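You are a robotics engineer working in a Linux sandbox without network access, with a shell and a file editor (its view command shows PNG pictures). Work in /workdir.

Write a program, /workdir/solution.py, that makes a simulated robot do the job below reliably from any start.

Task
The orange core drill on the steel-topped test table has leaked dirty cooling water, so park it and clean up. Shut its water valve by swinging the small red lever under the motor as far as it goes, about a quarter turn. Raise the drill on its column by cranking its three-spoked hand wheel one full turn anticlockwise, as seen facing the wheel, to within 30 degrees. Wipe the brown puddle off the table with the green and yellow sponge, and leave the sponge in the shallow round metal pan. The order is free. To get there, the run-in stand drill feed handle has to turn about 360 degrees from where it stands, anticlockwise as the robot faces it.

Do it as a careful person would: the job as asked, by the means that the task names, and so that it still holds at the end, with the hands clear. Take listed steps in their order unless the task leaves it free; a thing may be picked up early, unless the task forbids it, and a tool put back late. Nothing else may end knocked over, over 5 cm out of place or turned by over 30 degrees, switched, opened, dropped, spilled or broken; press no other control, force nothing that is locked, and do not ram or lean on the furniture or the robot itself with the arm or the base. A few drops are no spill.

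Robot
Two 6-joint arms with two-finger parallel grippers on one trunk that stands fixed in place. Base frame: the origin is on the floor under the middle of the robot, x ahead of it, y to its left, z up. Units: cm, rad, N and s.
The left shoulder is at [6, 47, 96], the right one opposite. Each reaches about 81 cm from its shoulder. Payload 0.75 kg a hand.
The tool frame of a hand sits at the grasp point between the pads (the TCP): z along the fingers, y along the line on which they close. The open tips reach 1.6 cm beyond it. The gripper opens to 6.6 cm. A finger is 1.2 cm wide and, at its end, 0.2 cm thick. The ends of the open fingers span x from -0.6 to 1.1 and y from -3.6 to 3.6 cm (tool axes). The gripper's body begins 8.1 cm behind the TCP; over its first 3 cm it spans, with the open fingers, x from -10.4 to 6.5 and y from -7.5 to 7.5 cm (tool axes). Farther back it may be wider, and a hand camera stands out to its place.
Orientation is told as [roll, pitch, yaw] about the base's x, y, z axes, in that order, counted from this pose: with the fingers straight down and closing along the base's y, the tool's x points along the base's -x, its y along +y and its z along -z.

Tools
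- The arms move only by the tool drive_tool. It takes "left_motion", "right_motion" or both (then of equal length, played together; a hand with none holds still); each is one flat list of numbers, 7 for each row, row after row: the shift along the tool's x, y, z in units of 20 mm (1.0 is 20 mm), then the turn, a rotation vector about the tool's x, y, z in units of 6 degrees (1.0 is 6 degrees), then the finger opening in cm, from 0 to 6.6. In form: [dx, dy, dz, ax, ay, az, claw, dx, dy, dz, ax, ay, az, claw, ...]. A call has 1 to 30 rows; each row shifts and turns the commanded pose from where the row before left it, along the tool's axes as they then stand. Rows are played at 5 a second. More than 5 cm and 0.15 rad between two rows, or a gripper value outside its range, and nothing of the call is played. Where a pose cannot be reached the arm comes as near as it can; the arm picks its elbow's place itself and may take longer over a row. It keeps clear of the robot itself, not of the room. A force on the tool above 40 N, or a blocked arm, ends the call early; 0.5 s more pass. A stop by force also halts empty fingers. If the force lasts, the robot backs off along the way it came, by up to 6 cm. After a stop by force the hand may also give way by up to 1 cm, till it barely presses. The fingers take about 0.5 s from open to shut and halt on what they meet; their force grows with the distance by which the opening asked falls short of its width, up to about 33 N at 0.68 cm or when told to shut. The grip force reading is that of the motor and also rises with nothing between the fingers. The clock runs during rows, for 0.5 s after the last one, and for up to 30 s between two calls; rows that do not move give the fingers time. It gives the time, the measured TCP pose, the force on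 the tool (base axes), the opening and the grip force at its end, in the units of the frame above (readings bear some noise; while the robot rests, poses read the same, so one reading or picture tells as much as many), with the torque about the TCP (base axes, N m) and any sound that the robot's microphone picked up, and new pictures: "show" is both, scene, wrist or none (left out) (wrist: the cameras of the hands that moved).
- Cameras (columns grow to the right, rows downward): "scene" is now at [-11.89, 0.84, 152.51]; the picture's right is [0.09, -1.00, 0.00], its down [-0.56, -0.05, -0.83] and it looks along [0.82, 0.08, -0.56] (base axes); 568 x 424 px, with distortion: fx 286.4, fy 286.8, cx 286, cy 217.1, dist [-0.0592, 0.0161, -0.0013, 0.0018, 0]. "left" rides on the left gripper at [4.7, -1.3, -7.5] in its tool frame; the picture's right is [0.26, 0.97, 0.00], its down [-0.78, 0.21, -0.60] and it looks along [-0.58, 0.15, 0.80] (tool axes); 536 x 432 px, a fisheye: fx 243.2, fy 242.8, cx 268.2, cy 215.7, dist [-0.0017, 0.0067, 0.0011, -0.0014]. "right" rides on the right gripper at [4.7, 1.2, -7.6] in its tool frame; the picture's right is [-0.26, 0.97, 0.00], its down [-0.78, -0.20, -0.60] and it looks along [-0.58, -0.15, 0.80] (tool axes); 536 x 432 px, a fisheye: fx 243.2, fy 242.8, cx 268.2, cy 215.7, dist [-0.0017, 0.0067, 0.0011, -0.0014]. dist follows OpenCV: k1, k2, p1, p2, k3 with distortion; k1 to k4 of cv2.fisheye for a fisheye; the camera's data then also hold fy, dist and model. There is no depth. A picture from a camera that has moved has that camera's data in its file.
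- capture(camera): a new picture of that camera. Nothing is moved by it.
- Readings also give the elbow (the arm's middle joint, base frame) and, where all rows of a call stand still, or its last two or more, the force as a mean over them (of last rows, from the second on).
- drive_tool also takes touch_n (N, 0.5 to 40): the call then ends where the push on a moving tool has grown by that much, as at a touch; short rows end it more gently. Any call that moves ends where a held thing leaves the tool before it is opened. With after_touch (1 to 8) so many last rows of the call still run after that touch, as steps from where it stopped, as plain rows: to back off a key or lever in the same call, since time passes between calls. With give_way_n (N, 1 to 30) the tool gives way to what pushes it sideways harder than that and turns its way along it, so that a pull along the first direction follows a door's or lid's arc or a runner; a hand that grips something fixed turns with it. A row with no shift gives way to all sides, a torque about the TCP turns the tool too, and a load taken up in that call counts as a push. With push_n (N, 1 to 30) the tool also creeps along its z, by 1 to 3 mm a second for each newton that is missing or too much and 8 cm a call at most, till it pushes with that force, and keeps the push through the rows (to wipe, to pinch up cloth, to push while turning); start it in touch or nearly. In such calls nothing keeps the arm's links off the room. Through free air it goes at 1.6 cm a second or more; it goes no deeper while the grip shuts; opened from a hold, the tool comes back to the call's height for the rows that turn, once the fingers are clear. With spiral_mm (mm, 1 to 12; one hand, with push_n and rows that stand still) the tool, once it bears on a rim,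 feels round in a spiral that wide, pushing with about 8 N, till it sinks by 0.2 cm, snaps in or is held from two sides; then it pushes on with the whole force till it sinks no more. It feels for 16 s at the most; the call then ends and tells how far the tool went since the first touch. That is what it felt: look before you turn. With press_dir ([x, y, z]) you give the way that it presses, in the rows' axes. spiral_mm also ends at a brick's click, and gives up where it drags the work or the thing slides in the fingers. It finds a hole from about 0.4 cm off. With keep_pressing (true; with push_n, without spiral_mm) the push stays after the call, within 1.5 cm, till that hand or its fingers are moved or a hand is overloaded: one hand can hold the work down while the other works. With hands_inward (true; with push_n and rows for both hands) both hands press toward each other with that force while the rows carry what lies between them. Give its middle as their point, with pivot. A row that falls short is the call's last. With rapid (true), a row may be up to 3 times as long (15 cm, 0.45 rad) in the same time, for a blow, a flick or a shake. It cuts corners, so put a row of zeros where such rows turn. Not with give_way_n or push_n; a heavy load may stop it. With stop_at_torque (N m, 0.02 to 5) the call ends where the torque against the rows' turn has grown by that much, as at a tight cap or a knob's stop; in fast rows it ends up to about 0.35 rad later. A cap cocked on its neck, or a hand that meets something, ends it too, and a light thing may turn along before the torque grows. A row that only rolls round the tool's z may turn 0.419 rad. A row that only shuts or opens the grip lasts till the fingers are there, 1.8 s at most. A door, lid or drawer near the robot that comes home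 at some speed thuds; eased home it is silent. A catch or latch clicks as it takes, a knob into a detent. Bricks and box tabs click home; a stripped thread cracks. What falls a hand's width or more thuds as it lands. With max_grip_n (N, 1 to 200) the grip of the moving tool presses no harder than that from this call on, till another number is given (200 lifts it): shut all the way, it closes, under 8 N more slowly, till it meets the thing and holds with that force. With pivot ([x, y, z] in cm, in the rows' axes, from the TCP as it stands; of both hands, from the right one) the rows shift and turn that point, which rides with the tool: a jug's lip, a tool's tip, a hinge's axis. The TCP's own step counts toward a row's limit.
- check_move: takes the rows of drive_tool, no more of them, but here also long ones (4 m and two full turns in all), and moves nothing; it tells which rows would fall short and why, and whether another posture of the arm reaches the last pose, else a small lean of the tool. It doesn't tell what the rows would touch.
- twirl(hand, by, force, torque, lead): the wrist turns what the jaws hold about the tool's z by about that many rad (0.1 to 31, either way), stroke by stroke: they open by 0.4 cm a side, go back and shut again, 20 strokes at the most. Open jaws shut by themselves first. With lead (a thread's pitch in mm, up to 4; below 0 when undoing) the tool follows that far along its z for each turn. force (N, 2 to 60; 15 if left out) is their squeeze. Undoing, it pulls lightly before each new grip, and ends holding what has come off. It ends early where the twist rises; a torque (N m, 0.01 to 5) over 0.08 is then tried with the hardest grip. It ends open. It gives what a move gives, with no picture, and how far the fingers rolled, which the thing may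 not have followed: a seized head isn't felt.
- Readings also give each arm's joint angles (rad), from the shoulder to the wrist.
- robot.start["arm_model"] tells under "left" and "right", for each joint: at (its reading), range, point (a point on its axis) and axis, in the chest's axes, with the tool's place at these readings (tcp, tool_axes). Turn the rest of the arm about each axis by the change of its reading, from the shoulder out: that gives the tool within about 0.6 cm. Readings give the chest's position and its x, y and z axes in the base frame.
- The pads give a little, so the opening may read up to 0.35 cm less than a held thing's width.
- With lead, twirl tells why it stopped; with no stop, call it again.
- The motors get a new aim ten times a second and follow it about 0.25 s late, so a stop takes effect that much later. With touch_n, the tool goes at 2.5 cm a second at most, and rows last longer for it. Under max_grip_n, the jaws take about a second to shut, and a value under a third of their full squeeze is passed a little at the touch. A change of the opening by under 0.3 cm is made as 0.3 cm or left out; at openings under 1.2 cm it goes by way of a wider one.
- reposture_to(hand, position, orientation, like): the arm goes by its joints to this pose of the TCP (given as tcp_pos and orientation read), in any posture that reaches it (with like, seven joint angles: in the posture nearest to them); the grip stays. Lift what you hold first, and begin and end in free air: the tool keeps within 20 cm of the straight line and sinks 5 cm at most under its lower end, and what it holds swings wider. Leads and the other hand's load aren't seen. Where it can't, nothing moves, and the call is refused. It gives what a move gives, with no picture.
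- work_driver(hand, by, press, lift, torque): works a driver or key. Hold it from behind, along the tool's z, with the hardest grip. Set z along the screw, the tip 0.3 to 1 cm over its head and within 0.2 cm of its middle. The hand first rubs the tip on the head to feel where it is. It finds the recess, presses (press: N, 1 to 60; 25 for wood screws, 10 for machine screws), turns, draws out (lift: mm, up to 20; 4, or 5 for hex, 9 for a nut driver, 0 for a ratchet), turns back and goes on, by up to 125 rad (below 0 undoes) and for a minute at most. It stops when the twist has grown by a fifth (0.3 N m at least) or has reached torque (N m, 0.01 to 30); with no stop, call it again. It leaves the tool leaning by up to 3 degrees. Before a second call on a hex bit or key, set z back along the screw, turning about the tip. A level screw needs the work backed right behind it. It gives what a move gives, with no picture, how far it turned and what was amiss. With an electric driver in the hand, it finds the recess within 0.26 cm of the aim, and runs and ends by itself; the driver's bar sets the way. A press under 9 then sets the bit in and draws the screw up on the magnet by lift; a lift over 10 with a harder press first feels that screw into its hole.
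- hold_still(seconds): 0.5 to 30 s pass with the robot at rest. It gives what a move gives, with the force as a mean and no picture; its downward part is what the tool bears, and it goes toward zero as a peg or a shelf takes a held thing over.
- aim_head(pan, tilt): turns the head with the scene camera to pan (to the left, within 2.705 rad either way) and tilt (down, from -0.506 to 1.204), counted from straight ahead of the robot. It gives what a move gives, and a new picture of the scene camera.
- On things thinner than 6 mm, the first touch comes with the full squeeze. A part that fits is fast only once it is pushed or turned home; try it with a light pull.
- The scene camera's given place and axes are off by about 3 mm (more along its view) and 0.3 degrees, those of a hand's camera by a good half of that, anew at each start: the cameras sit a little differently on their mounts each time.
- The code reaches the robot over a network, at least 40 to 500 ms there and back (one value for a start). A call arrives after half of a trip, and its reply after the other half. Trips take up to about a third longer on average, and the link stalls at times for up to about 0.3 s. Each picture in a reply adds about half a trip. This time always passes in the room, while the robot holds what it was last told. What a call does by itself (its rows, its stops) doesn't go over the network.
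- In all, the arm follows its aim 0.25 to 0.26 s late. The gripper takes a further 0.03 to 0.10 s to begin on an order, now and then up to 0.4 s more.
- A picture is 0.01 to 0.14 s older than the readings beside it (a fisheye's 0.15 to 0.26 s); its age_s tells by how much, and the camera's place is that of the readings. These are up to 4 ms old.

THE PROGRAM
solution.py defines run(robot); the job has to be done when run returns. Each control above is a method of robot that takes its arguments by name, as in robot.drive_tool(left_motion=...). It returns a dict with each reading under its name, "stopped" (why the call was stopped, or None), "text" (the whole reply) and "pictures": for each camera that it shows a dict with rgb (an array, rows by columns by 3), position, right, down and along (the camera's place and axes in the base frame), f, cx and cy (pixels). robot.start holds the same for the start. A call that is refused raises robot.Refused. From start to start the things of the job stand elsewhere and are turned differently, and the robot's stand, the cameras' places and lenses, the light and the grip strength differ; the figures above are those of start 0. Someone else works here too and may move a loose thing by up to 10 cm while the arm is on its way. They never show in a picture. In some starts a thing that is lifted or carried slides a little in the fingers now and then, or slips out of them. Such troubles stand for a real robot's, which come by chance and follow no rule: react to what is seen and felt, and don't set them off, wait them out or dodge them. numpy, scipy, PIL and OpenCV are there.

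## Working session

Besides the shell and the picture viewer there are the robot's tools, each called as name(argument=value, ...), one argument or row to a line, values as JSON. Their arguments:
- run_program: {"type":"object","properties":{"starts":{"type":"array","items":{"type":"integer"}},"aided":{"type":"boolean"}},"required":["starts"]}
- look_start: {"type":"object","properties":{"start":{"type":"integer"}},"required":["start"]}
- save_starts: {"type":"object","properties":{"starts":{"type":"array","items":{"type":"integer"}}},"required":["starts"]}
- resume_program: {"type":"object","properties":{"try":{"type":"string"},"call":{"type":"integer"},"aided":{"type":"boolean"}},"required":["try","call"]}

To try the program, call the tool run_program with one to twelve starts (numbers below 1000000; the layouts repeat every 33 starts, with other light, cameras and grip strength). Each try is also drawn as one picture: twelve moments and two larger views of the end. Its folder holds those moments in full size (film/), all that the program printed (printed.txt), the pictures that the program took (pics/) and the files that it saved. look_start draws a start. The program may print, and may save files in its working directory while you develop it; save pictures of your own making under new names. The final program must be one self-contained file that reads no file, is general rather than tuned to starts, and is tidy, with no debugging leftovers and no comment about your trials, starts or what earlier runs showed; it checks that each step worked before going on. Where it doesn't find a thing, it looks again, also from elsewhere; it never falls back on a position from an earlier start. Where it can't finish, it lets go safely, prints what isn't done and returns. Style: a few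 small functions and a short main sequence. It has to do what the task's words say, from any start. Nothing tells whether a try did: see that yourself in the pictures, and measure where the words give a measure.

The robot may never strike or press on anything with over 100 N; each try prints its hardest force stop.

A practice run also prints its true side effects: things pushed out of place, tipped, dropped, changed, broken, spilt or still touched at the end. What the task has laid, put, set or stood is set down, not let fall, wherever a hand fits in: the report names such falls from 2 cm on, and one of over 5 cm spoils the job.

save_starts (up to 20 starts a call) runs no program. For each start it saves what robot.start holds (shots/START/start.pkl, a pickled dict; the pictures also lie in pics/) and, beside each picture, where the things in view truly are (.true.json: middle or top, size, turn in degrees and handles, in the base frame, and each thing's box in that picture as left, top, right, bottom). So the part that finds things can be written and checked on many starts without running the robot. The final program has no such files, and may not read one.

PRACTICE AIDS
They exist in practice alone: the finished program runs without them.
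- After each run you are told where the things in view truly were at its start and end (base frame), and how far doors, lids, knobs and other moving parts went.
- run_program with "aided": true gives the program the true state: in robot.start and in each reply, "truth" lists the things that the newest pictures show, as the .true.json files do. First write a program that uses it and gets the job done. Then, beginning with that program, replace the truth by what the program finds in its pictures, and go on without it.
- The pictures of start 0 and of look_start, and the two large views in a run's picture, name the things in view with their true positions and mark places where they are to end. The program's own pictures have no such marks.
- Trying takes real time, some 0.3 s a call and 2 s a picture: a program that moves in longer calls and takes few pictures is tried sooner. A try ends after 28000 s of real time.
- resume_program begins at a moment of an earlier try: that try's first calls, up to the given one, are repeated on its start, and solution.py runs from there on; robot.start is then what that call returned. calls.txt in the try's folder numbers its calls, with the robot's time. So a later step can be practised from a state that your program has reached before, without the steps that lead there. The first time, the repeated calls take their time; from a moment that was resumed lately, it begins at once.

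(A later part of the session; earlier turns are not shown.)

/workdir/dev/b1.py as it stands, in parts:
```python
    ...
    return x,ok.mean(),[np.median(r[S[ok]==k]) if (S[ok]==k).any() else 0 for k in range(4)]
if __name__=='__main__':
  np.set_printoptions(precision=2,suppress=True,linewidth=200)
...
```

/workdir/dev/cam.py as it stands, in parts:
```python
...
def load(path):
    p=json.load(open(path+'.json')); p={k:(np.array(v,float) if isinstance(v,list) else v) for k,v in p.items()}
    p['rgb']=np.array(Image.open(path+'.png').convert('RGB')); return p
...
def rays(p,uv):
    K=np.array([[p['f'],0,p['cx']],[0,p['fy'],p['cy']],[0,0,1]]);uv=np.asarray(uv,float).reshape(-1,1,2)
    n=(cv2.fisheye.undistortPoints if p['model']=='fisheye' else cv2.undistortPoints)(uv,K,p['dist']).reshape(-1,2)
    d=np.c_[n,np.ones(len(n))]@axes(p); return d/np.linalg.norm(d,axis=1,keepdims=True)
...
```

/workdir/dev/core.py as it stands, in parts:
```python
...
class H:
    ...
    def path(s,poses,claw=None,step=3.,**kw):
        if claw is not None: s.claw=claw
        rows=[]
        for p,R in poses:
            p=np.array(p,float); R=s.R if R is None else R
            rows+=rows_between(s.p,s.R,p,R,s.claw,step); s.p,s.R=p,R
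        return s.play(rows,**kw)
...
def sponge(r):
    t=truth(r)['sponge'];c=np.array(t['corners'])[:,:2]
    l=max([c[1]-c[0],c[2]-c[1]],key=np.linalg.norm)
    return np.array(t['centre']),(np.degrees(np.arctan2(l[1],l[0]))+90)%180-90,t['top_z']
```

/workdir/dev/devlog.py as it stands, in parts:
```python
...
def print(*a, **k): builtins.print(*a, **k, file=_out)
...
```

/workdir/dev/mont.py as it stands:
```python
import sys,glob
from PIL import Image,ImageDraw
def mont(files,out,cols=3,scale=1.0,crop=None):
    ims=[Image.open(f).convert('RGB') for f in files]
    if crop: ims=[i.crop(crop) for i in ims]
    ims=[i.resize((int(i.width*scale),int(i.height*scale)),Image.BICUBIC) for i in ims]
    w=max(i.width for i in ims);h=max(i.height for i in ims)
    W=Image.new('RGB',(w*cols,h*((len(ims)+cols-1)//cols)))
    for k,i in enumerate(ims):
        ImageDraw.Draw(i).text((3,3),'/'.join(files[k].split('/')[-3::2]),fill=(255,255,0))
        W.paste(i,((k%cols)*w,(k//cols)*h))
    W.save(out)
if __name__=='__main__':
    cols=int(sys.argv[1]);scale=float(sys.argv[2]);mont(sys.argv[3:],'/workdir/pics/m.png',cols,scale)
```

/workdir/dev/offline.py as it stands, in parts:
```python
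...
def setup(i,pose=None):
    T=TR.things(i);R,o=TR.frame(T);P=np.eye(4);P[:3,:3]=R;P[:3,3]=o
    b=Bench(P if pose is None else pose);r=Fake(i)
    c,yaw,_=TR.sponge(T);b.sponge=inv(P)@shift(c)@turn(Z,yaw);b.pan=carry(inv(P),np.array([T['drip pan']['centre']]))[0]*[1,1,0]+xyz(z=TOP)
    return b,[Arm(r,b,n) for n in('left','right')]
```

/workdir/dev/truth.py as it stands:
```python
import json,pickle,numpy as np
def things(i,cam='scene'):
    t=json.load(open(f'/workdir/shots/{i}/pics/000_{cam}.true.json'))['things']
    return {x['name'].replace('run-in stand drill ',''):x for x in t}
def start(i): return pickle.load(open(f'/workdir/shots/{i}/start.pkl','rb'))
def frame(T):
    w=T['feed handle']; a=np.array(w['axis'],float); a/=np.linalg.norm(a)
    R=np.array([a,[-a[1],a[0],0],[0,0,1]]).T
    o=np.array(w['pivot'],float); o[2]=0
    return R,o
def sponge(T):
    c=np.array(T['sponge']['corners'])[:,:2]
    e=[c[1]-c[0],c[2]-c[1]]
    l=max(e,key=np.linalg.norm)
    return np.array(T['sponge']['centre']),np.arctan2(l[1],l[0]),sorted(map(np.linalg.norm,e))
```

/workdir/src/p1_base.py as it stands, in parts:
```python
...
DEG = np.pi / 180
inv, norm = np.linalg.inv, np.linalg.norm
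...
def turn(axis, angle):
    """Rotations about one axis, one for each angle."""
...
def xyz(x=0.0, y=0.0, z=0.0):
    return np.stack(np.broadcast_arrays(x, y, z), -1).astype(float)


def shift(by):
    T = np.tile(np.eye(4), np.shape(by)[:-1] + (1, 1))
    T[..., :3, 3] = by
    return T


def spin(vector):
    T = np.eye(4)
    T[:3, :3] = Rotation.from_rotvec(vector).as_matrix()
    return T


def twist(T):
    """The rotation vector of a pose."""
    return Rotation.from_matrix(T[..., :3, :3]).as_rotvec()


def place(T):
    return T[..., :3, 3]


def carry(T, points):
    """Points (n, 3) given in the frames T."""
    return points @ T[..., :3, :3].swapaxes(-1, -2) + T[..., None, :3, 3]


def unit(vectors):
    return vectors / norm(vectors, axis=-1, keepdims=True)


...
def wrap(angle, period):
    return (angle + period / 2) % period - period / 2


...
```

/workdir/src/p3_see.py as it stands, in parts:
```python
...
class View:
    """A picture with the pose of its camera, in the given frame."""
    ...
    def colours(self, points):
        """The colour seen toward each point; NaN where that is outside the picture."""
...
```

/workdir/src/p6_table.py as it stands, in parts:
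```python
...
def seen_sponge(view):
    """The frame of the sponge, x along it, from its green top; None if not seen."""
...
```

```bash
cd /workdir; ls runs/025_start27 runs/025_start27/pics; cat runs/025_start27/log.txt | head -60; cat dev/e15.py dev/devlog.py dev/mk.py
```

```text
runs/025_start27:
calls.txt
film
film.png
log.pkl
log.txt
pics
printed.txt
solution.py
view_001.pkl
view_002.pkl
view_003.pkl
view_004.pkl
view_005.pkl
view_006.pkl
view_007.pkl
view_008.pkl

runs/025_start27/pics:
000_left.json
000_left.png
000_right.json
000_right.png
000_scene.json
000_scene.png
001_scene.json
001_scene.png
002_scene.json
002_scene.png
007_left.json
007_left.png
010_left.json
010_left.png
013_left.json
013_left.png
016_left.json
016_left.png
018_left.json
018_left.png
021_left.json
021_left.png
      view 1 scene scene_view<lookouts<survey sp [-9.6 57.2 73.6] -52
   sponge 9.67 x 6.95 scale 0.97 [-9.1 56.9 75.2] yaw -55
   pan [-22.7  52.8  72. ] match 0.46 rival 0.21
      view 2 scene scene_view<is_dirty sp [-9.6 57.2 73.6] -52
   stains [(2646, array([-15.,  40.]))]
0.3857585292299802 [180.  35.  -1.]
  4.6 l travel<approach<ta n14 [-13.3  58.3  84. ] lag [ 0.1  0.1 -0.1] F [-11   3   4] op 6.6 [ -8  34  92 -39  24  85] sp [-9.6 57.2 73.6] -52 
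  5.4 l move<approach<take n1 [-12.8  58.2  83.2] lag [-0.3  0.4 -0.4] F [3 0 5] op 6.6 [ -8  36  92 -44  22  90] sp [-9.6 57.2 73.6] -52 
  6.1 l move<approach<take n1 [-13.1  58.6  82.8] lag [-0.4  0.2 -0.4] F [ 0 -2  4] op 6.6 [ -8  36  92 -41  22  87] sp [-9.6 57.2 73.6] -52 
      view 3 left hand_view<approach<take sp [-9.6 57.2 73.6] -52
   sponge 8.25 x 5.82 scale 1.12 [-11.1  57.2  75.2] yaw -62
   step [-0.9 -0.6 -1.3] -6.6912674078729975
  7.8 l move<approach<take n5 [-11.2  56.2  78.1] lag [ 0.1 -0.2 -0. ] F [-15   1   6] op 6.6 [ -9  45  84 -50  24 101] sp [-9.6 57.2 73.6] -52 
  8.7 l move<approach<take n1 [-11.5  56.3  77.7] lag [ 0.1 -0.1 -0.1] F [-15   2   5] op 6.6 [ -9  46  84 -48  25  98] sp [-9.6 57.2 73.6] -52 
      view 4 left hand_view<approach<take sp [-9.6 57.2 73.6] -52
   sponge 7.59 x 5.52 scale 1.18 [-10.9  57.1  75.2] yaw -62
   step [ 0.3 -0.2  0.3] -0.5422022907895871
 10.0 l move<take          n2 [-11.2  55.9  75.8] lag [0.4 0.3 0. ] F [-14   2   8] op 6.6 [ -9  49  83 -53  23 104] sp [-9.6 57.2 73.6] -52 
 11.0 l move<take          n1 [-11.1  56.2  75.8] lag [0.3 0.3 0.1] F [-14   2   7] op 6.6 [ -9  49  82 -52  23 103] sp [-9.6 57.2 73.6] -52 
      view 5 left hand_view<take sp [-9.6 57.2 73.6] -52
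 12.7 l take               n5 [-10.6  58.1  75.8] lag [0.2 0.3 0. ] F [-13   1   6] op 6.6 [ -7  49  82 -52  23 103] sp [-9.  57.9 73.6] -66 
      view 6 left hand_view<take sp [-9.  57.9 73.6] -66
 14.3 l take               n5 [-10.2  58.8  74.8] lag [ 0.1  0.4 -0.4] F [-13   0   9] op 6.6 [ -6  50  81 -54  23 106] sp [-8.6 58.3 73.6] -66 
      view 7 left hand_view<take sp [-8.6 58.3 73.6] -66
 16.6 l move<take          n8 [-9.7 59.3 73.5] lag [0.  0.2 0. ] F [-20   0   7] op 6.6 [ -3  58  65 -43  44  86] sp [-9.5 58.7 75.3] -59 
 17.4 l move<take          n1 [-9.8 59.4 73.4] lag [-0.1  0.1  0. ] F [-16   2   5] op 6.6 [ -3  59  65 -43  45  85] sp [-9.7 58.6 75.3] -59 
      view 8 left hand_view<take sp [-9.7 58.6 75.3] -59
 18.9 l grip<take          n3 [-9.9 59.3 73.4] lag [-0.   0.2  0. ] F [-16   1   6] op 3.6 [ -3  59  65 -43  45  85] sp [-8.9 59.2 75.3] -62 
   grip 0.2 3.6
def run(robot):
    bench=fit_bench(robot.start['pictures']['scene'])
    arms=[Arm(robot,bench,n) for n in('left','right')]
    arm=min(arms,key=lambda a:norm(place(a.shoulder)[:2]-[-15,50]))
    survey(arm);is_dirty(arm)
    w,*hold=plan_holds(arm,bench.sponge[None])[0]
    print(w,np.array(hold)/[DEG,DEG,1])
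    take(arm,*hold)
    arm.move(lifted(arm.pose,2),0.7)
    hand_view(arm)
import pickle, sys, builtins, time as _time
np.set_printoptions(precision=1, suppress=True, linewidth=220)
LOG, VIEWS = [], [0]
_T0 = _time.time()
_out = open('log.txt', 'w', buffering=1)
def print(*a, **k): builtins.print(*a, **k, file=_out)
say = builtins.print
def TRUTH(r):
    t = r.get('truth') or []
    return {x['name'].replace('run-in stand drill ', ''): x for x in (t['things'] if isinstance(t, dict) else t)}
def WHO(n=2):
    f = sys._getframe(n); names = []
    while f and len(names) < 5 and f.f_code.co_name != 'run':
        names.append(f.f_code.co_name); f = f.f_back
    return '<'.join(n for n in names if n not in ('glide', 'play', 'note', 'keep'))
def facts(bench, T, who):
    tr = ''
    if ('stroke' in who or 'raise' in who) and 'feed handle' in T: tr = 'wheel %.0f' % T['feed handle']['now']
    elif 'valve' in who or 'lever' in who: tr = 'valve %s' % T.get('water valve', {}).get('now')
    elif 'sponge' in T:
        c = np.array(T['sponge']['corners']); e = max([c[1] - c[0], c[2] - c[1]], key=lambda v: norm(v[:2]))
        e = inv(bench.pose)[:3, :3] @ e
        tr = 'sp %s %.0f' % (carry(inv(bench.pose), np.array([T['sponge']['centre']]))[0], wrap(np.arctan2(e[1], e[0]), np.pi) / DEG)
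    return tr
_play = Arm.play
def play(s, poses, claw=None, **kw):
    ok = _play(s, poses, claw, **kw)
    r = s.reply; who = WHO(1)
    F = inv(s.bench.pose)[:3, :3] @ r[s.name + '_force']
    LOG.append(dict(h=s.name, who=who, r={k: v for k, v in r.items() if k != 'pictures'}, aim=poses[-1], pose=s.pose, q=s.q, qaim=s.joints(poses[-1]), bench=s.bench.pose, mount=s.bench.mount, turned=s.bench.turned, claw=float(s.claw), state={k: v for k, v in vars(s.bench).items()}))
    pickle.dump(LOG, open('log.pkl', 'wb'))
    stop = (r['stopped'] or '').replace('the force on the tool passed its limit', 'F').replace('stopped in row', 'STOP').replace('(%s hand)' % s.name, '').split('(the read')[0]
    print('%5.1f %s %-18s n%d' % (r['clock'], s.name[0], who[:18], len(poses)), place(s.pose), 'lag', place(poses[-1]) - place(s.pose), 'F', F.round().astype(int), 'op %.1f' % s.opening, (np.nan_to_num(s.q) / DEG).round().astype(int), facts(s.bench, TRUTH(r), who), stop[:70])
    return ok
Arm.play = play
def keep(robot, bench, camera, arm=None):
    r = robot.capture(camera=camera); who = WHO(2); VIEWS[0] += 1
    p = r['pictures'][camera]
    pickle.dump(dict(p=p, who=who, truth=TRUTH(r), state=dict(vars(bench)), pose=arm and arm.pose, opening=arm and arm.opening), open('view_%03d.pkl' % VIEWS[0], 'wb'))
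    print('      view %d %s %s' % (VIEWS[0], camera, who), facts(bench, TRUTH(r), who))
    return p
def scene_view(robot, bench): return View(keep(robot, bench, 'scene'), bench.pose, bench.mount)
def hand_view(arm): return View(keep(arm.robot, arm.bench, arm.name, arm), arm.bench.pose)
"""mk.py main.py [run call]...: builds solution.py from the parts, the dev log and a main; with runs and calls, embeds those moments' states."""
import sys,glob,pickle,numpy as np
src='\n\n\n'.join(open(f).read().strip() for f in sorted(glob.glob('/workdir/src/p*.py')))+'\n'
if sys.argv[1]=='final':
    open('/workdir/solution.py','w').write(src); sys.exit()
src+='\n'+open('/workdir/dev/devlog.py').read()
states=[]
for run,call in zip(sys.argv[2::2],sys.argv[3::2]):
    d=glob.glob(f'/workdir/runs/{run}')[0]
    t=float([l for l in open(d+'/calls.txt') if l.split()[0]==call][0].split()[1])
    L=[e for e in pickle.load(open(d+'/log.pkl','rb')) if e['r']['clock']<=t+.051];e=L[-1]
    states.append(dict(t=t,state={k:(v.tolist() if hasattr(v,'tolist') else v) for k,v in e['state'].items()},
        aims={x['h']:(x['pose'] if x['r']['stopped'] else x['aim']).tolist() for x in L},claws={x['h']:x.get('claw',0) for x in L}))
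if states: src+=f'''
def resumed(robot):
    S=min({states},key=lambda s:abs(s['t']-robot.start['clock']))
    robot.start.setdefault('arm_model',{{'left':{{'point':[0,[6,47,0]]}},'right':{{'point':[0,[6,-47,0]]}}}})
    bench=Bench(np.eye(4))
    for k,v in S['state'].items(): setattr(bench,k,np.array(v) if isinstance(v,list) else v)
    arms=[Arm(robot,bench,n) for n in('left','right')]
    for a in arms:
        a.home=np.array([0,-.336,1.585,0,1.9,0]);a.aim=np.array(S['aims'].get(a.name,a.aim));a.claw=S['claws'].get(a.name,WIDE)
    return bench,arms
'''
if sys.argv[1]!='-': src+=open('/workdir/dev/'+sys.argv[1]).read()
open('/workdir/solution.py','w').write(src)
```

```bash
cd /workdir; cat runs/025_start27/printed.txt | head -20; python3 dev/mont.py 3 1 runs/025_start27/pics/0{07,10,13,16,18,21}_left.png
```

```text
Traceback (most recent call last):
  File "solution.py", line 1035, in run
    take(arm,*hold)
    ~~~~^^^^^^^^^^^
  File "solution.py", line 901, in take
    check_hold(arm)
    ~~~~~~~~~~^^^^^
  File "solution.py", line 881, in check_hold
    raise Failed("the sponge is not held")
<run_path>.Failed: the sponge is not held
```

View /workdir/pics/m.png

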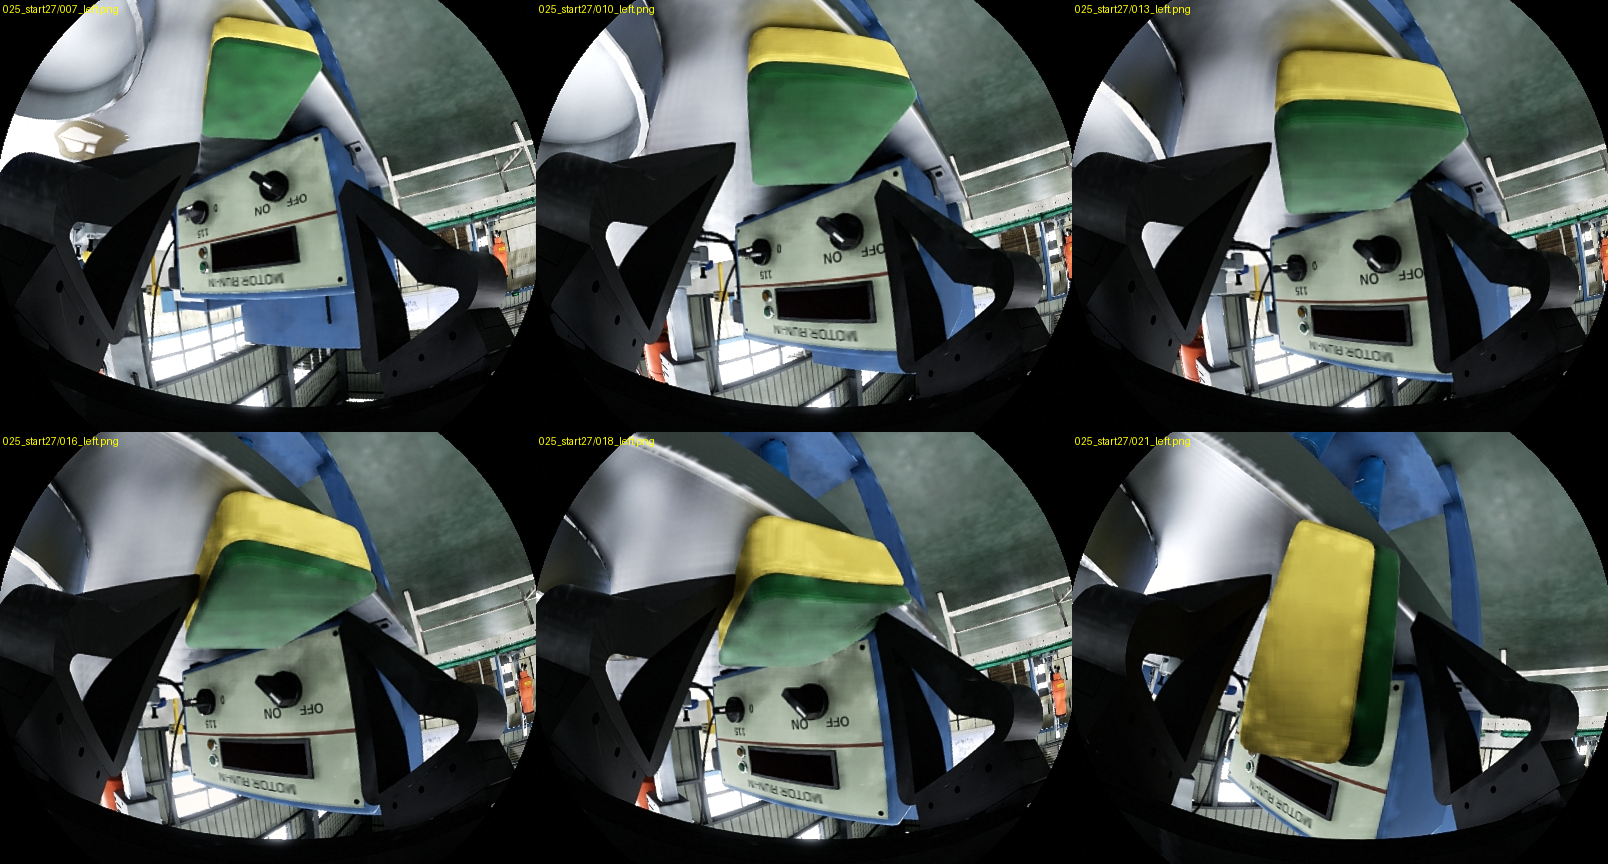

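```bash
cd /workdir; cat dev/offline.py; python3 - <<'E'
import glob,pickle
for f in sorted(glob.glob('runs/02*/view_*.pkl')):
    v=pickle.load(open(f,'rb'))
    if v['p']['model']=='fisheye': print(f[5:],v['who'][10:30],end=' | ')
E
cat shots/0/pics/000_scene.true.json | python3 -c "
import json,sys
t=json.load(sys.stdin)
t=t['things'] if isinstance(t,dict) else t
print([x for x in t if x['name']=='sponge'])"
```

```text
import sys,glob,pickle,time
sys.path.insert(0,'/workdir/dev')
import truth as TR
for f in sorted(glob.glob('/workdir/src/p*.py')): exec(open(f).read())
np.set_printoptions(precision=1,suppress=True,linewidth=200)
class Fake:
    def __init__(s,i): s.start=TR.start(i)
def setup(i,pose=None):
    T=TR.things(i);R,o=TR.frame(T);P=np.eye(4);P[:3,:3]=R;P[:3,3]=o
    b=Bench(P if pose is None else pose);r=Fake(i)
    c,yaw,_=TR.sponge(T);b.sponge=inv(P)@shift(c)@turn(Z,yaw);b.pan=carry(inv(P),np.array([T['drip pan']['centre']]))[0]*[1,1,0]+xyz(z=TOP)
    return b,[Arm(r,b,n) for n in('left','right')]
020_start0/view_002.pkl home_in | 020_start0/view_003.pkl home_in | 020_start0/view_004.pkl home_in | 020_start0/view_005.pkl  | 020_start0/view_006.pkl  | 020_start0/view_007.pkl  | 020_start0/view_013.pkl  | 020_start0/view_014.pkl  | 020_start0/view_016.pkl  | 020_start0/view_017.pkl  | 020_start12/view_002.pkl home_in | 020_start12/view_003.pkl home_in | 020_start12/view_004.pkl home_in | 020_start12/view_005.pkl  | 020_start12/view_006.pkl  | 020_start12/view_007.pkl  | 020_start12/view_013.pkl  | 020_start12/view_014.pkl  | 020_start12/view_016.pkl  | 020_start12/view_017.pkl  | 021_start2/view_002.pkl  | 021_start2/view_003.pkl  | 021_start2/view_004.pkl  | 021_start2/view_005.pkl  | 021_start2/view_006.pkl  | 021_start2/view_007.pkl  | 021_start2/view_008.pkl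  | 021_start2/view_009.pkl  | 021_start2/view_010.pkl  | 021_start2/view_011.pkl  | 021_start2/view_012.pkl  | 021_start2/view_013.pkl  | 021_start2/view_014.pkl  | 021_start20/view_002.pkl  | 021_start20/view_003.pkl  | 021_start20/view_004.pkl  | 021_start20/view_005.pkl  | 021_start20/view_006.pkl  | 021_start20/view_007.pkl  | 021_start20/view_008.pkl  | 021_start20/view_009.pkl  | 021_start20/view_010.pkl  | 021_start20/view_011.pkl  | 021_start20/view_012.pkl  | 021_start20/view_013.pkl  | 021_start20/view_014.pkl  | 022_start17/view_002.pkl  | 022_start17/view_003.pkl  | 022_start17/view_004.pkl  | 022_start17/view_005.pkl  | 022_start17/view_006.pkl  | 022_start17/view_007.pkl  | 022_start17/view_008.pkl  | 022_start17/view_009.pkl  | 022_start17/view_011.pkl  | 022_start17/view_012.pkl  | 022_start3/view_002.pkl  | 022_start3/view_003.pkl  | 022_start3/view_004.pkl  | 022_start3/view_005.pkl  | 022_start3/view_006.pkl  | 022_start3/view_007.pkl  | 022_start3/view_008.pkl  | 022_start3/view_009.pkl  | 023_start12/view_003.pkl approach<take<use_sp | 023_start12/view_004.pkl approach<take<use_sp | 023_start12/view_005.pkl take<use_sponge<clea | 023_start12/view_007.pkl lookouts<survey<clea | 023_start12/view_009.pkl lookouts<survey<clea | 023_start12/view_011.pkl lookouts<survey<clea | 023_start12/view_013.pkl lookouts<survey<clea | 023_start2/view_003.pkl approach<nudge<clean | 023_start2/view_006.pkl approach<nudge<clean | 023_start2/view_009.pkl approach<take<use_sp | 023_start2/view_010.pkl approach<take<use_sp | 023_start2/view_011.pkl take<use_sponge<clea | 023_start2/view_012.pkl over_pan<use_sponge< | 024_start12/view_003.pkl approach | 024_start12/view_004.pkl approach | 024_start12/view_005.pkl approach | 024_start12/view_006.pkl approach | 024_start12/view_007.pkl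  | 024_start12/view_008.pkl  | 024_start12/view_009.pkl  | 024_start12/view_010.pkl  | 024_start12/view_011.pkl  | 024_start12/view_012.pkl  | 024_start12/view_013.pkl  | 024_start12/view_014.pkl  | 024_start12/view_015.pkl  | 024_start12/view_016.pkl  | 024_start12/view_017.pkl  | 024_start12/view_018.pkl  | 024_start12/view_019.pkl  | 024_start29/view_003.pkl approach | 024_start29/view_004.pkl approach | 024_start29/view_005.pkl approach | 024_start29/view_006.pkl approach | 024_start29/view_007.pkl  | 024_start29/view_008.pkl  | 024_start29/view_009.pkl  | 024_start29/view_010.pkl  | 024_start29/view_011.pkl  | 024_start29/view_012.pkl  | 024_start29/view_013.pkl  | 024_start29/view_014.pkl  | 024_start29/view_015.pkl  | 024_start29/view_016.pkl  | 024_start29/view_017.pkl  | 024_start29/view_018.pkl  | 024_start29/view_019.pkl  | 025_start0/view_003.pkl approach<take | 025_start0/view_004.pkl approach<take | 025_start0/view_005.pkl take | 025_start0/view_006.pkl take | 025_start0/view_007.pkl take | 025_start0/view_008.pkl take | 025_start0/view_009.pkl  | 025_start12/view_003.pkl approach<take | 025_start12/view_004.pkl approach<take | 025_start12/view_005.pkl take | 025_start12/view_006.pkl take | 025_start12/view_007.pkl take | 025_start12/view_008.pkl take | 025_start13/view_003.pkl approach<take | 025_start13/view_004.pkl approach<take | 025_start13/view_005.pkl take | 025_start13/view_006.pkl take | 025_start13/view_007.pkl take | 025_start13/view_008.pkl take | 025_start13/view_009.pkl  | 025_start27/view_003.pkl approach<take | 025_start27/view_004.pkl approach<take | 025_start27/view_005.pkl take | 025_start27/view_006.pkl take | 025_start27/view_007.pkl take | 025_start27/view_008.pkl take | [{'name': 'sponge', 'centre': [65.9, 25.9, 73.6], 'corners': [[70.9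, 23.9, 72.3], [69.7, 29.7, 72.3], [60.9, 27.9, 74.9], [62.1, 22.1, 72.3]], 'top_z': 75.2, 'box': [230, 258, 249, 282]}]
```

```bash
cd /workdir; cat > dev/t17.py <<'E'
import pickle,numpy as np,cv2,sys
from PIL import Image
fs=['020_start0/view_003','023_start12/view_004','021_start20/view_002','022_start17/view_003','022_start3/view_003','023_start2/view_010','024_start29/view_004','025_start13/view_004','025_start27/view_004','023_start12/view_009']
ims=[]
for f in fs:
    v=pickle.load(open(f'runs/{f}.pkl','rb'));im=v['p']['rgb'][:260,100:460].copy()
    cv2.putText(im,f,(2,250),0,0.4,(255,0,0),1);ims.append(im)
Image.fromarray(np.vstack([np.hstack(ims[:5]),np.hstack(ims[5:])])).save('pics/m.png')
E
python3 dev/t17.py
```

```text
(no output)
```

View /workdir/pics/m.png

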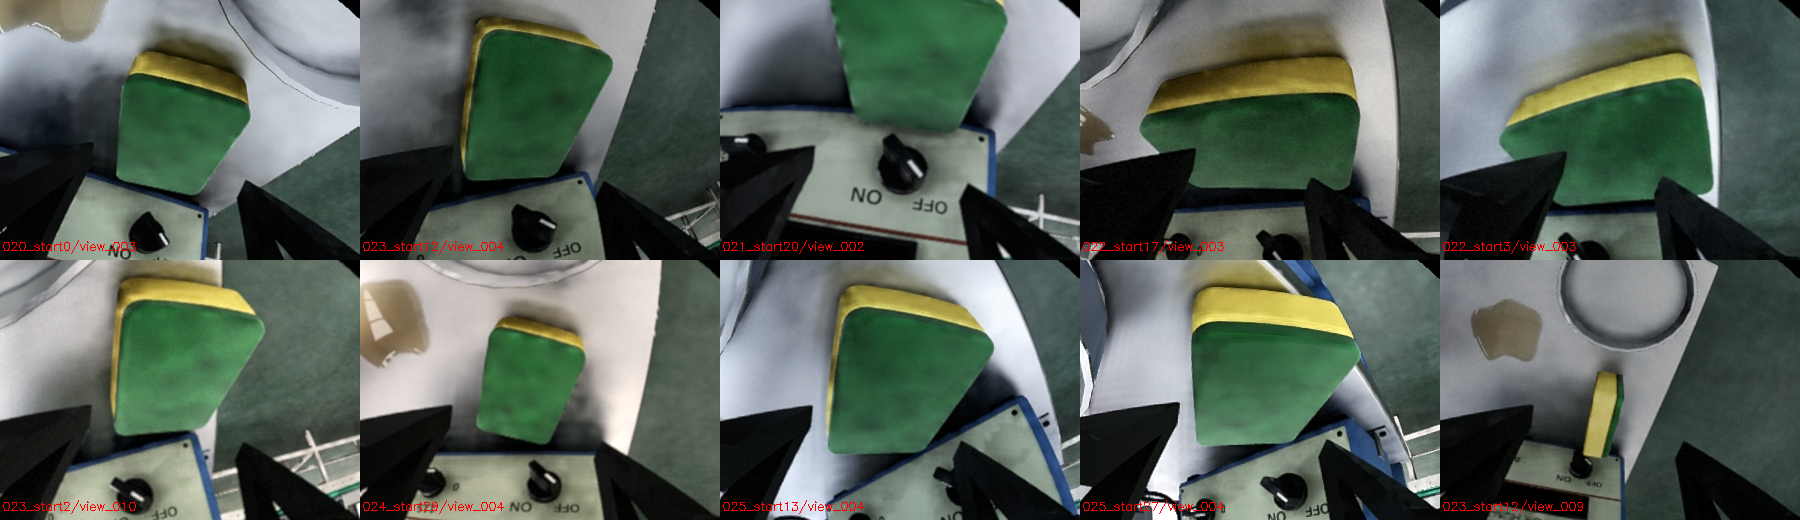

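```bash
cd /workdir; cat > dev/t18.py <<'E'
import sys;sys.path.insert(0,'/workdir/dev')
from offline import *
from PIL import Image
import builtins
HALF=np.array([4.7,3.2]);RND=0.3;THICK=0.7
def fit_sponge(view,sponge,half=HALF,rnd=RND,thick=THICK,full=False):
    outward=np.repeat(xyz([1,0,-1,0],[0,1,0,-1]),15,axis=0);along=np.cross([0,0,1],outward)
    size=np.r_[half,1.6]
    edge=(outward+along*np.tile(np.linspace(-.75,.75,15),4)[:,None]+xyz(z=1))*size
    def guess(x): return sponge@shift(x[:3])@spin(x[3:])
    def misfit(x):
        T=guess(x);eye=place(inv(T)@view.pose)
        normal=unit(np.cross(rays@T[:3,:3],along));normal*=np.sign((normal*outward).sum(1))[:,None]
        off=np.minimum((normal*(eye-edge+rnd*(outward+xyz(z=1)))).sum(1)-rnd,(normal*(eye-edge+xyz(z=thick))).sum(1))
        return np.r_[off[sharp]/norm(eye-edge[sharp],axis=1)*view.picture['f']/0.7,x[3:5]/(4*DEG)]
    x=np.zeros(6)
    for reach in(2.0,1.0,1.0):
        across=carry(guess(x),edge[:,None]+np.arange(-reach,reach+1,0.025)[:,None]*outward[:,None])
        r,g,b=np.moveaxis(view.colours(across),-1,0);green=np.maximum(g-np.maximum(r,b),0)
        drop=np.nan_to_num(green[:,:-10]-green[:,10:]);sharp=drop.max(1)>10
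        found=across[np.arange(60),drop.argmax(1)+5];rays=found-place(view.pose)
        fit=least_squares(misfit,x,loss='cauchy');x=fit.x
    return guess(x),fit.fun[:-2],found[sharp],carry(guess(x),edge)
def pix(view,P):
    p=view.picture;c=carry(inv(view.pose),P);K=np.array([[p['f'],0,p['cx']],[0,p['fy'],p['cy']],[0,0,1]])
    return cv2.fisheye.projectPoints(c[:,None],np.zeros(3),np.zeros(3),K,np.array(p['dist']))[0][:,0]
def load(f):
    v=pickle.load(open(f'/workdir/runs/{f}.pkl','rb'));return v,View(v['p'],v['state']['pose'])
def true(v):
    s=v['truth'].get('sponge')
    if not s: return None
    c=np.array(s['corners']);e=max([c[1]-c[0],c[2]-c[1]],key=lambda v:norm(v[:2]))
    return inv(v['state']['pose'])@shift(s['centre'])@turn(Z,np.arctan2(e[1],e[0]))
FS=['020_start0/view_002','020_start0/view_003','020_start0/view_004','023_start12/view_003','023_start12/view_004','022_start17/view_003','022_start3/view_003','023_start2/view_009','023_start2/view_010','024_start29/view_003','024_start29/view_004','024_start29/view_005','024_start29/view_006']+[f'025_start{s}/view_00{k}' for s in(0,12,13,27) for k in(3,4,5,6)]
if __name__=='__main__':
    ims=[]
    for f in FS:
        v,view=load(f)
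        import io,contextlib
        with contextlib.redirect_stdout(io.StringIO()): S=seen_sponge(view)
        if S is None: print(f,'none');continue
        F,res,found,edge=fit_sponge(view,S);T=true(v)
        print(f,place(F),'d0',place(F-S),'up',F[:2,2]/DEG,'yaw %.1f'%(wrap(np.arctan2(F[1,0],F[0,0]),np.pi)/DEG),'n %d in %d med %.2f'%(len(res),(abs(res)<2).sum(),np.median(abs(res))*.7),T is not None and (place(T),round(wrap(twist(T)[2],np.pi)/DEG)))
        im=v['p']['rgb'].copy()
        for q in pix(view,found): cv2.circle(im,tuple(np.round(q).astype(int).tolist()),1,(255,0,0),-1)
        for q in pix(view,edge): im[int(round(q[1]))%432,int(round(q[0]))%536]=255
        ims.append(im[:250,130:430])
    while len(ims)%6: ims.append(ims[0]*0)
    Image.fromarray(np.vstack([np.hstack(ims[k:k+6]) for k in range(0,len(ims),6)])).save('/workdir/pics/m.png')
E
python3 dev/t18.py
```

```text
020_start0/view_002 [-9.  49.5 73.7] d0 [0.1 0.1 0.2] up [0.4 0.4] yaw 12.0 n 60 in 55 med 0.21 (array([-9.1, 49.5, 73.6]), 12)
020_start0/view_003 [-9.2 49.5 73.6] d0 [-0.  -0.   0.3] up [-0.   0.4] yaw 12.2 n 60 in 54 med 0.16 (array([-9.1, 49.5, 73.6]), 12)
020_start0/view_004 [-9.2 49.6 73.5] d0 [0.1 0.1 0.3] up [ 0.1 -0.1] yaw 12.2 n 60 in 53 med 0.24 (array([-9.1, 49.5, 73.6]), 12)
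023_start12/view_003 [-8.4 50.  74.1] d0 [ 0.2  0.1 -0. ] up [-3.2  1.6] yaw -16.1 n 60 in 58 med 0.22 (array([-8.7, 51.7, 73.6]), -15)
023_start12/view_004 [-8.3 50.1 73.9] d0 [ 0.3  0.2 -0.2] up [-3.7  2. ] yaw -16.4 n 60 in 59 med 0.18 (array([-8.7, 51.7, 73.6]), -15)
022_start17/view_003 [-10.1  53.7  73.5] d0 [ 0.  -0.2  0.4] up [ 0.8 -0.3] yaw 73.4 n 50 in 40 med 0.41 (array([-10.1,  54. ,  73.6]), 76)
022_start3/view_003 [-6.8 55.6 73.4] d0 [-0.1 -0.1  0.3] up [-2.3 -2.3] yaw 88.2 n 49 in 43 med 0.17 (array([-6.5, 55.8, 73.6]), -87)
023_start2/view_009 [-9.8 58.5 73.5] d0 [ 0.5  0.1 -0.1] up [1.1 1.4] yaw -20.0 n 60 in 59 med 0.19 (array([-9.7, 58.3, 73.6]), -21)
023_start2/view_010 [-9.6 58.5 73.6] d0 [0.4 0.1 0. ] up [0.9 1.3] yaw -20.3 n 60 in 59 med 0.22 (array([-9.7, 58.3, 73.6]), -21)
024_start29/view_003 [-7.7 50.9 73.8] d0 [-0.  -0.   0.2] up [-0.3 -2.2] yaw -21.3 n 60 in 60 med 0.16 False
024_start29/view_004 [-7.7 50.8 73.8] d0 [ 0.  -0.   0.2] up [-0.5 -1.8] yaw -21.4 n 60 in 60 med 0.25 False
024_start29/view_005 [-7.8 50.8 73.7] d0 [ 0.  -0.   0.1] up [-0.7 -2.2] yaw -21.4 n 60 in 60 med 0.20 False
024_start29/view_006 [-7.8 50.7 73.8] d0 [ 0.  -0.   0.2] up [-0.3 -1.6] yaw -21.4 n 60 in 60 med 0.27 False
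025_start0/view_003 [-9.  49.5 73.7] d0 [ 0.1 -0.   0.1] up [0.2 1.6] yaw 11.9 n 60 in 60 med 0.15 (array([-9.1, 49.5, 73.6]), 12)
025_start0/view_004 [-9.  49.5 73.7] d0 [0.2 0.  0.2] up [0.4 0.9] yaw 12.0 n 60 in 59 med 0.28 (array([-9.1, 49.5, 73.6]), 12)
025_start0/view_005 [-9.  49.6 73.7] d0 [0.2 0.1 0.2] up [1.1 0. ] yaw 12.4 n 60 in 47 med 0.30 (array([-9.1, 49.5, 73.6]), 12)
025_start0/view_006 [-9.1 48.8 73.7] d0 [0.1 0.  0.3] up [ 0.6 -0.3] yaw 18.9 n 56 in 46 med 0.36 (array([-9. , 48.8, 73.6]), 19)
025_start12/view_003 [-8.4 50.1 74.1] d0 [0.1 0.  0. ] up [-2.8  0.9] yaw -15.7 n 60 in 58 med 0.13 (array([-8.7, 51.7, 73.6]), -15)
025_start12/view_004 [-8.4 50.2 74. ] d0 [ 0.2  0.2 -0.1] up [-3.2  2.3] yaw -16.1 n 60 in 60 med 0.19 (array([-8.7, 51.7, 73.6]), -15)
025_start12/view_005 [-8.7 50.3 73.9] d0 [ 0.3  0.3 -0.1] up [-2.6  2.3] yaw -16.1 n 59 in 58 med 0.19 (array([-8.7, 51.7, 73.6]), -15)
025_start12/view_006 [-8.6 50.4 74.1] d0 [ 0.3  0.2 -0. ] up [-2.8  2.3] yaw -16.1 n 59 in 56 med 0.26 (array([-8.7, 51.7, 73.6]), -15)
025_start13/view_003 [-9.  52.2 73. ] d0 [ 0.1 -0.1  0.1] up [ 1.4 -1.6] yaw -57.6 n 60 in 58 med 0.17 (array([-8.7, 52.8, 73.6]), -58)
025_start13/view_004 [-8.6 52.  73. ] d0 [ 0.3 -0.2  0. ] up [ 0.9 -0.9] yaw -57.9 n 60 in 56 med 0.28 (array([-8.7, 52.8, 73.6]), -58)
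025_start13/view_005 [-8.8 52.2 73.2] d0 [ 0.4 -0.3  0.1] up [ 2.3 -0.3] yaw -58.3 n 58 in 47 med 0.48 (array([-8.7, 52.8, 73.6]), -58)
025_start13/view_006 [-8.7 52.3 73.1] d0 [ 0.5 -0.4  0.1] up [ 2.  -0.6] yaw -59.9 n 57 in 54 med 0.30 (array([-8.6, 52.9, 73.6]), -60)
025_start27/view_003 [-10.   56.3  72.6] d0 [ 0.  -0.   0.3] up [ 0.3 -3.7] yaw -59.4 n 60 in 59 med 0.10 (array([-9.6, 57.2, 73.6]), -52)
025_start27/view_004 [-9.6 55.9 72.9] d0 [ 0.1 -0.2  0.3] up [-0.2 -2.7] yaw -59.3 n 60 in 56 med 0.23 (array([-9.6, 57.2, 73.6]), -52)
025_start27/view_005 none
025_start27/view_006 none
```

View /workdir/pics/m.png

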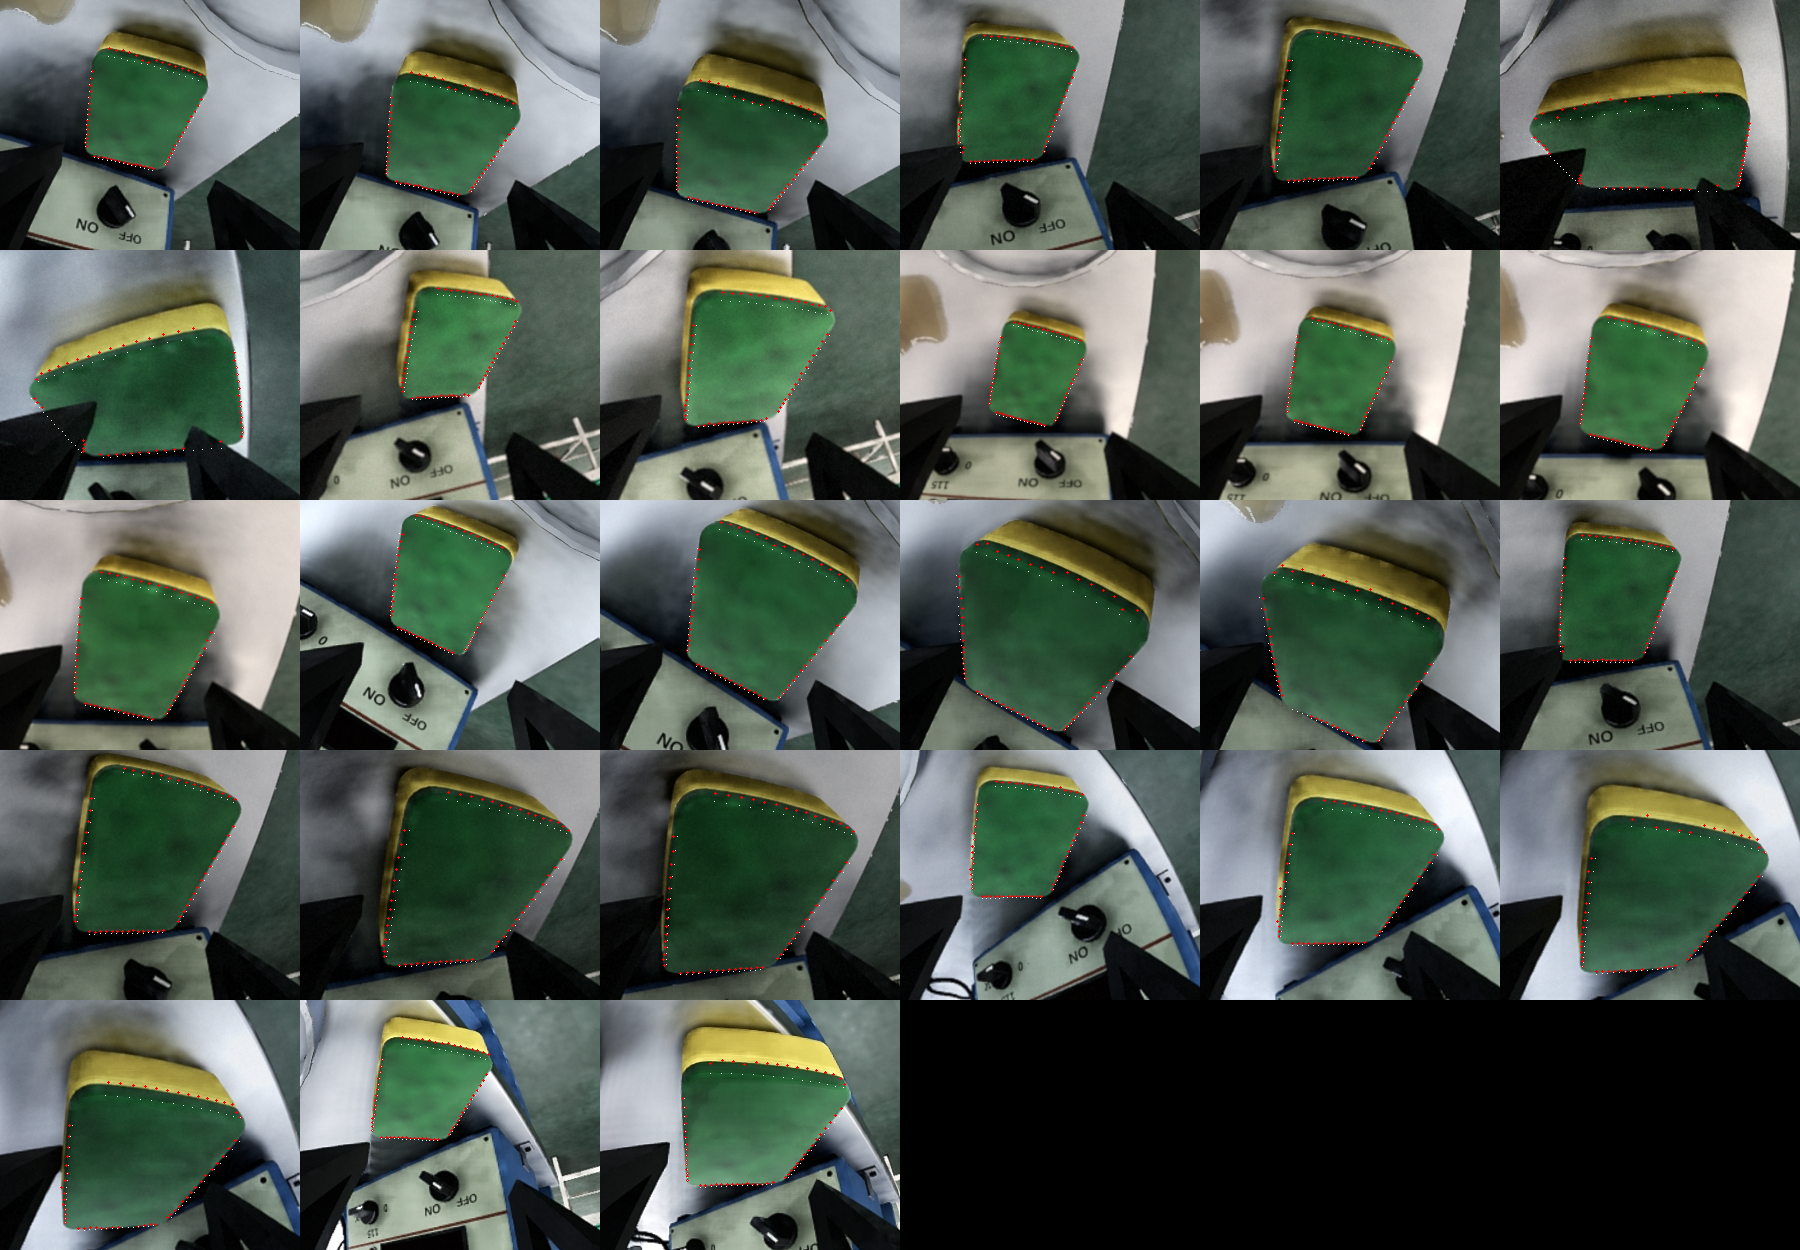

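```bash
cd /workdir; cat > dev/t19.py <<'E'
import sys;sys.path.insert(0,'/workdir/dev')
from t18 import *
ims=[]
for i in range(0,33):
    b,arms=setup(i);a=arms[0];view=View(a.robot.start['pictures']['left'],b.pose@a.pose)
    row=[]
    for s in(-1,1):
        # plane of the finger's inner face, seen from the camera: x across, z along
        P=xyz(*np.broadcast_arrays(0.85,s*3.4+np.arange(-1,1,.02)[None,:],1.6+np.arange(1,-1,-.02)[:,None]))
        im=np.nan_to_num(view.colours(P));im=255*(im/255)**.5
        im[50,::4]=(255,0,0);im[::4,50]=(255,0,0);row.append(im)
    ims.append(np.uint8(np.hstack(row+[np.zeros((100,4,3))])))
while len(ims)%7: ims.append(ims[0]*0)
Image.fromarray(np.vstack([np.hstack(ims[k:k+7]) for k in range(0,len(ims),7)])).save('/workdir/pics/m.png')
print(view.pose.round(2).tolist())
E
python3 dev/t19.py
```

```text
[[0.26, -0.77, -0.58, 4.72], [0.97, 0.21, 0.15, -1.3], [0.0, -0.6, 0.8, -7.64], [0.0, 0.0, 0.0, 1.0]]
```

View /workdir/pics/m.png

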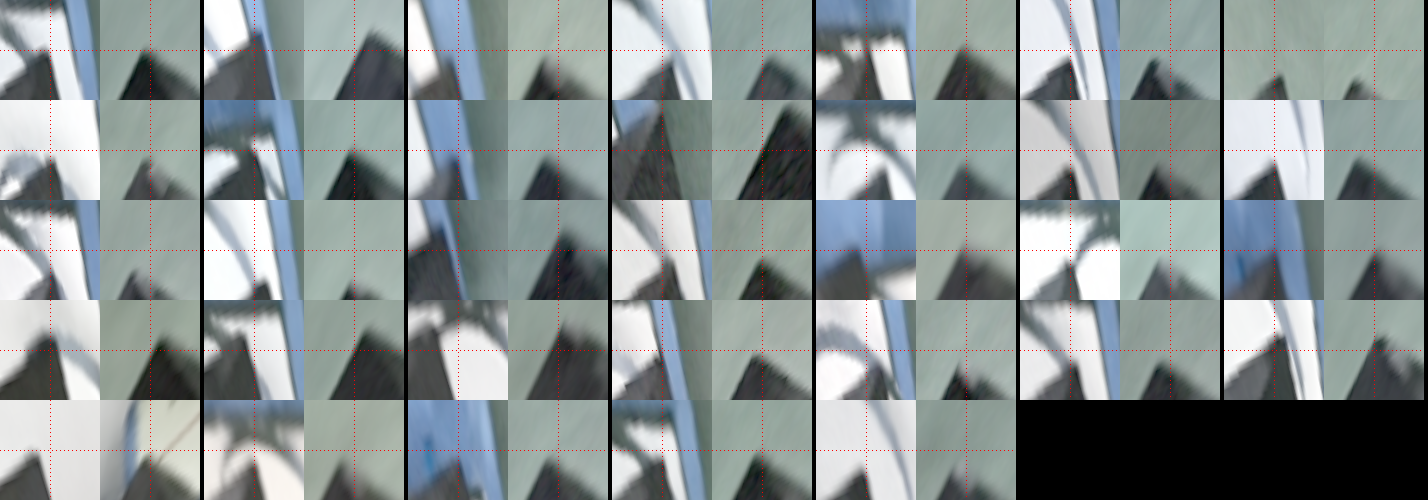

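```bash
cd /workdir; cat > dev/t20.py <<'E'
import sys;sys.path.insert(0,'/workdir/dev')
from t18 import *
A=[];B=[]
for i in range(0,33):
    b,arms=setup(i)
    for a in arms:
        view=View(a.robot.start['pictures'][a.name],b.pose@a.pose)
        zz=np.arange(3,-5,-.02)[:,None]
        rowA=[view.colours(xyz(*np.broadcast_arrays(np.arange(-3,3,.02)[None,:],s*a.side*3.35,zz))).max(-1) for s in(-1,1)]
        rowB=[view.colours(xyz(*np.broadcast_arrays(0.9,s*a.side*np.arange(2,8,.02)[None,:],zz))).max(-1) for s in(-1,1)]
        A.append(np.hstack(rowA+rowB))
M=np.nanmedian(A,0);im=np.uint8(np.dstack([255*(np.nan_to_num(M)/255)**.6]*3))
im[::50,::3]=(255,0,0);im[::3,::50]=(255,0,0);im[:,::300]=(0,255,0)
Image.fromarray(im).resize((1800,600)).save('/workdir/pics/m.png')
E
python3 dev/t20.py 2>&1 | tail -3
```

```text
/workdir/dev/t20.py:12: RuntimeWarning: All-NaN slice encountered
  M=np.nanmedian(A,0);im=np.uint8(np.dstack([255*(np.nan_to_num(M)/255)**.6]*3))
```

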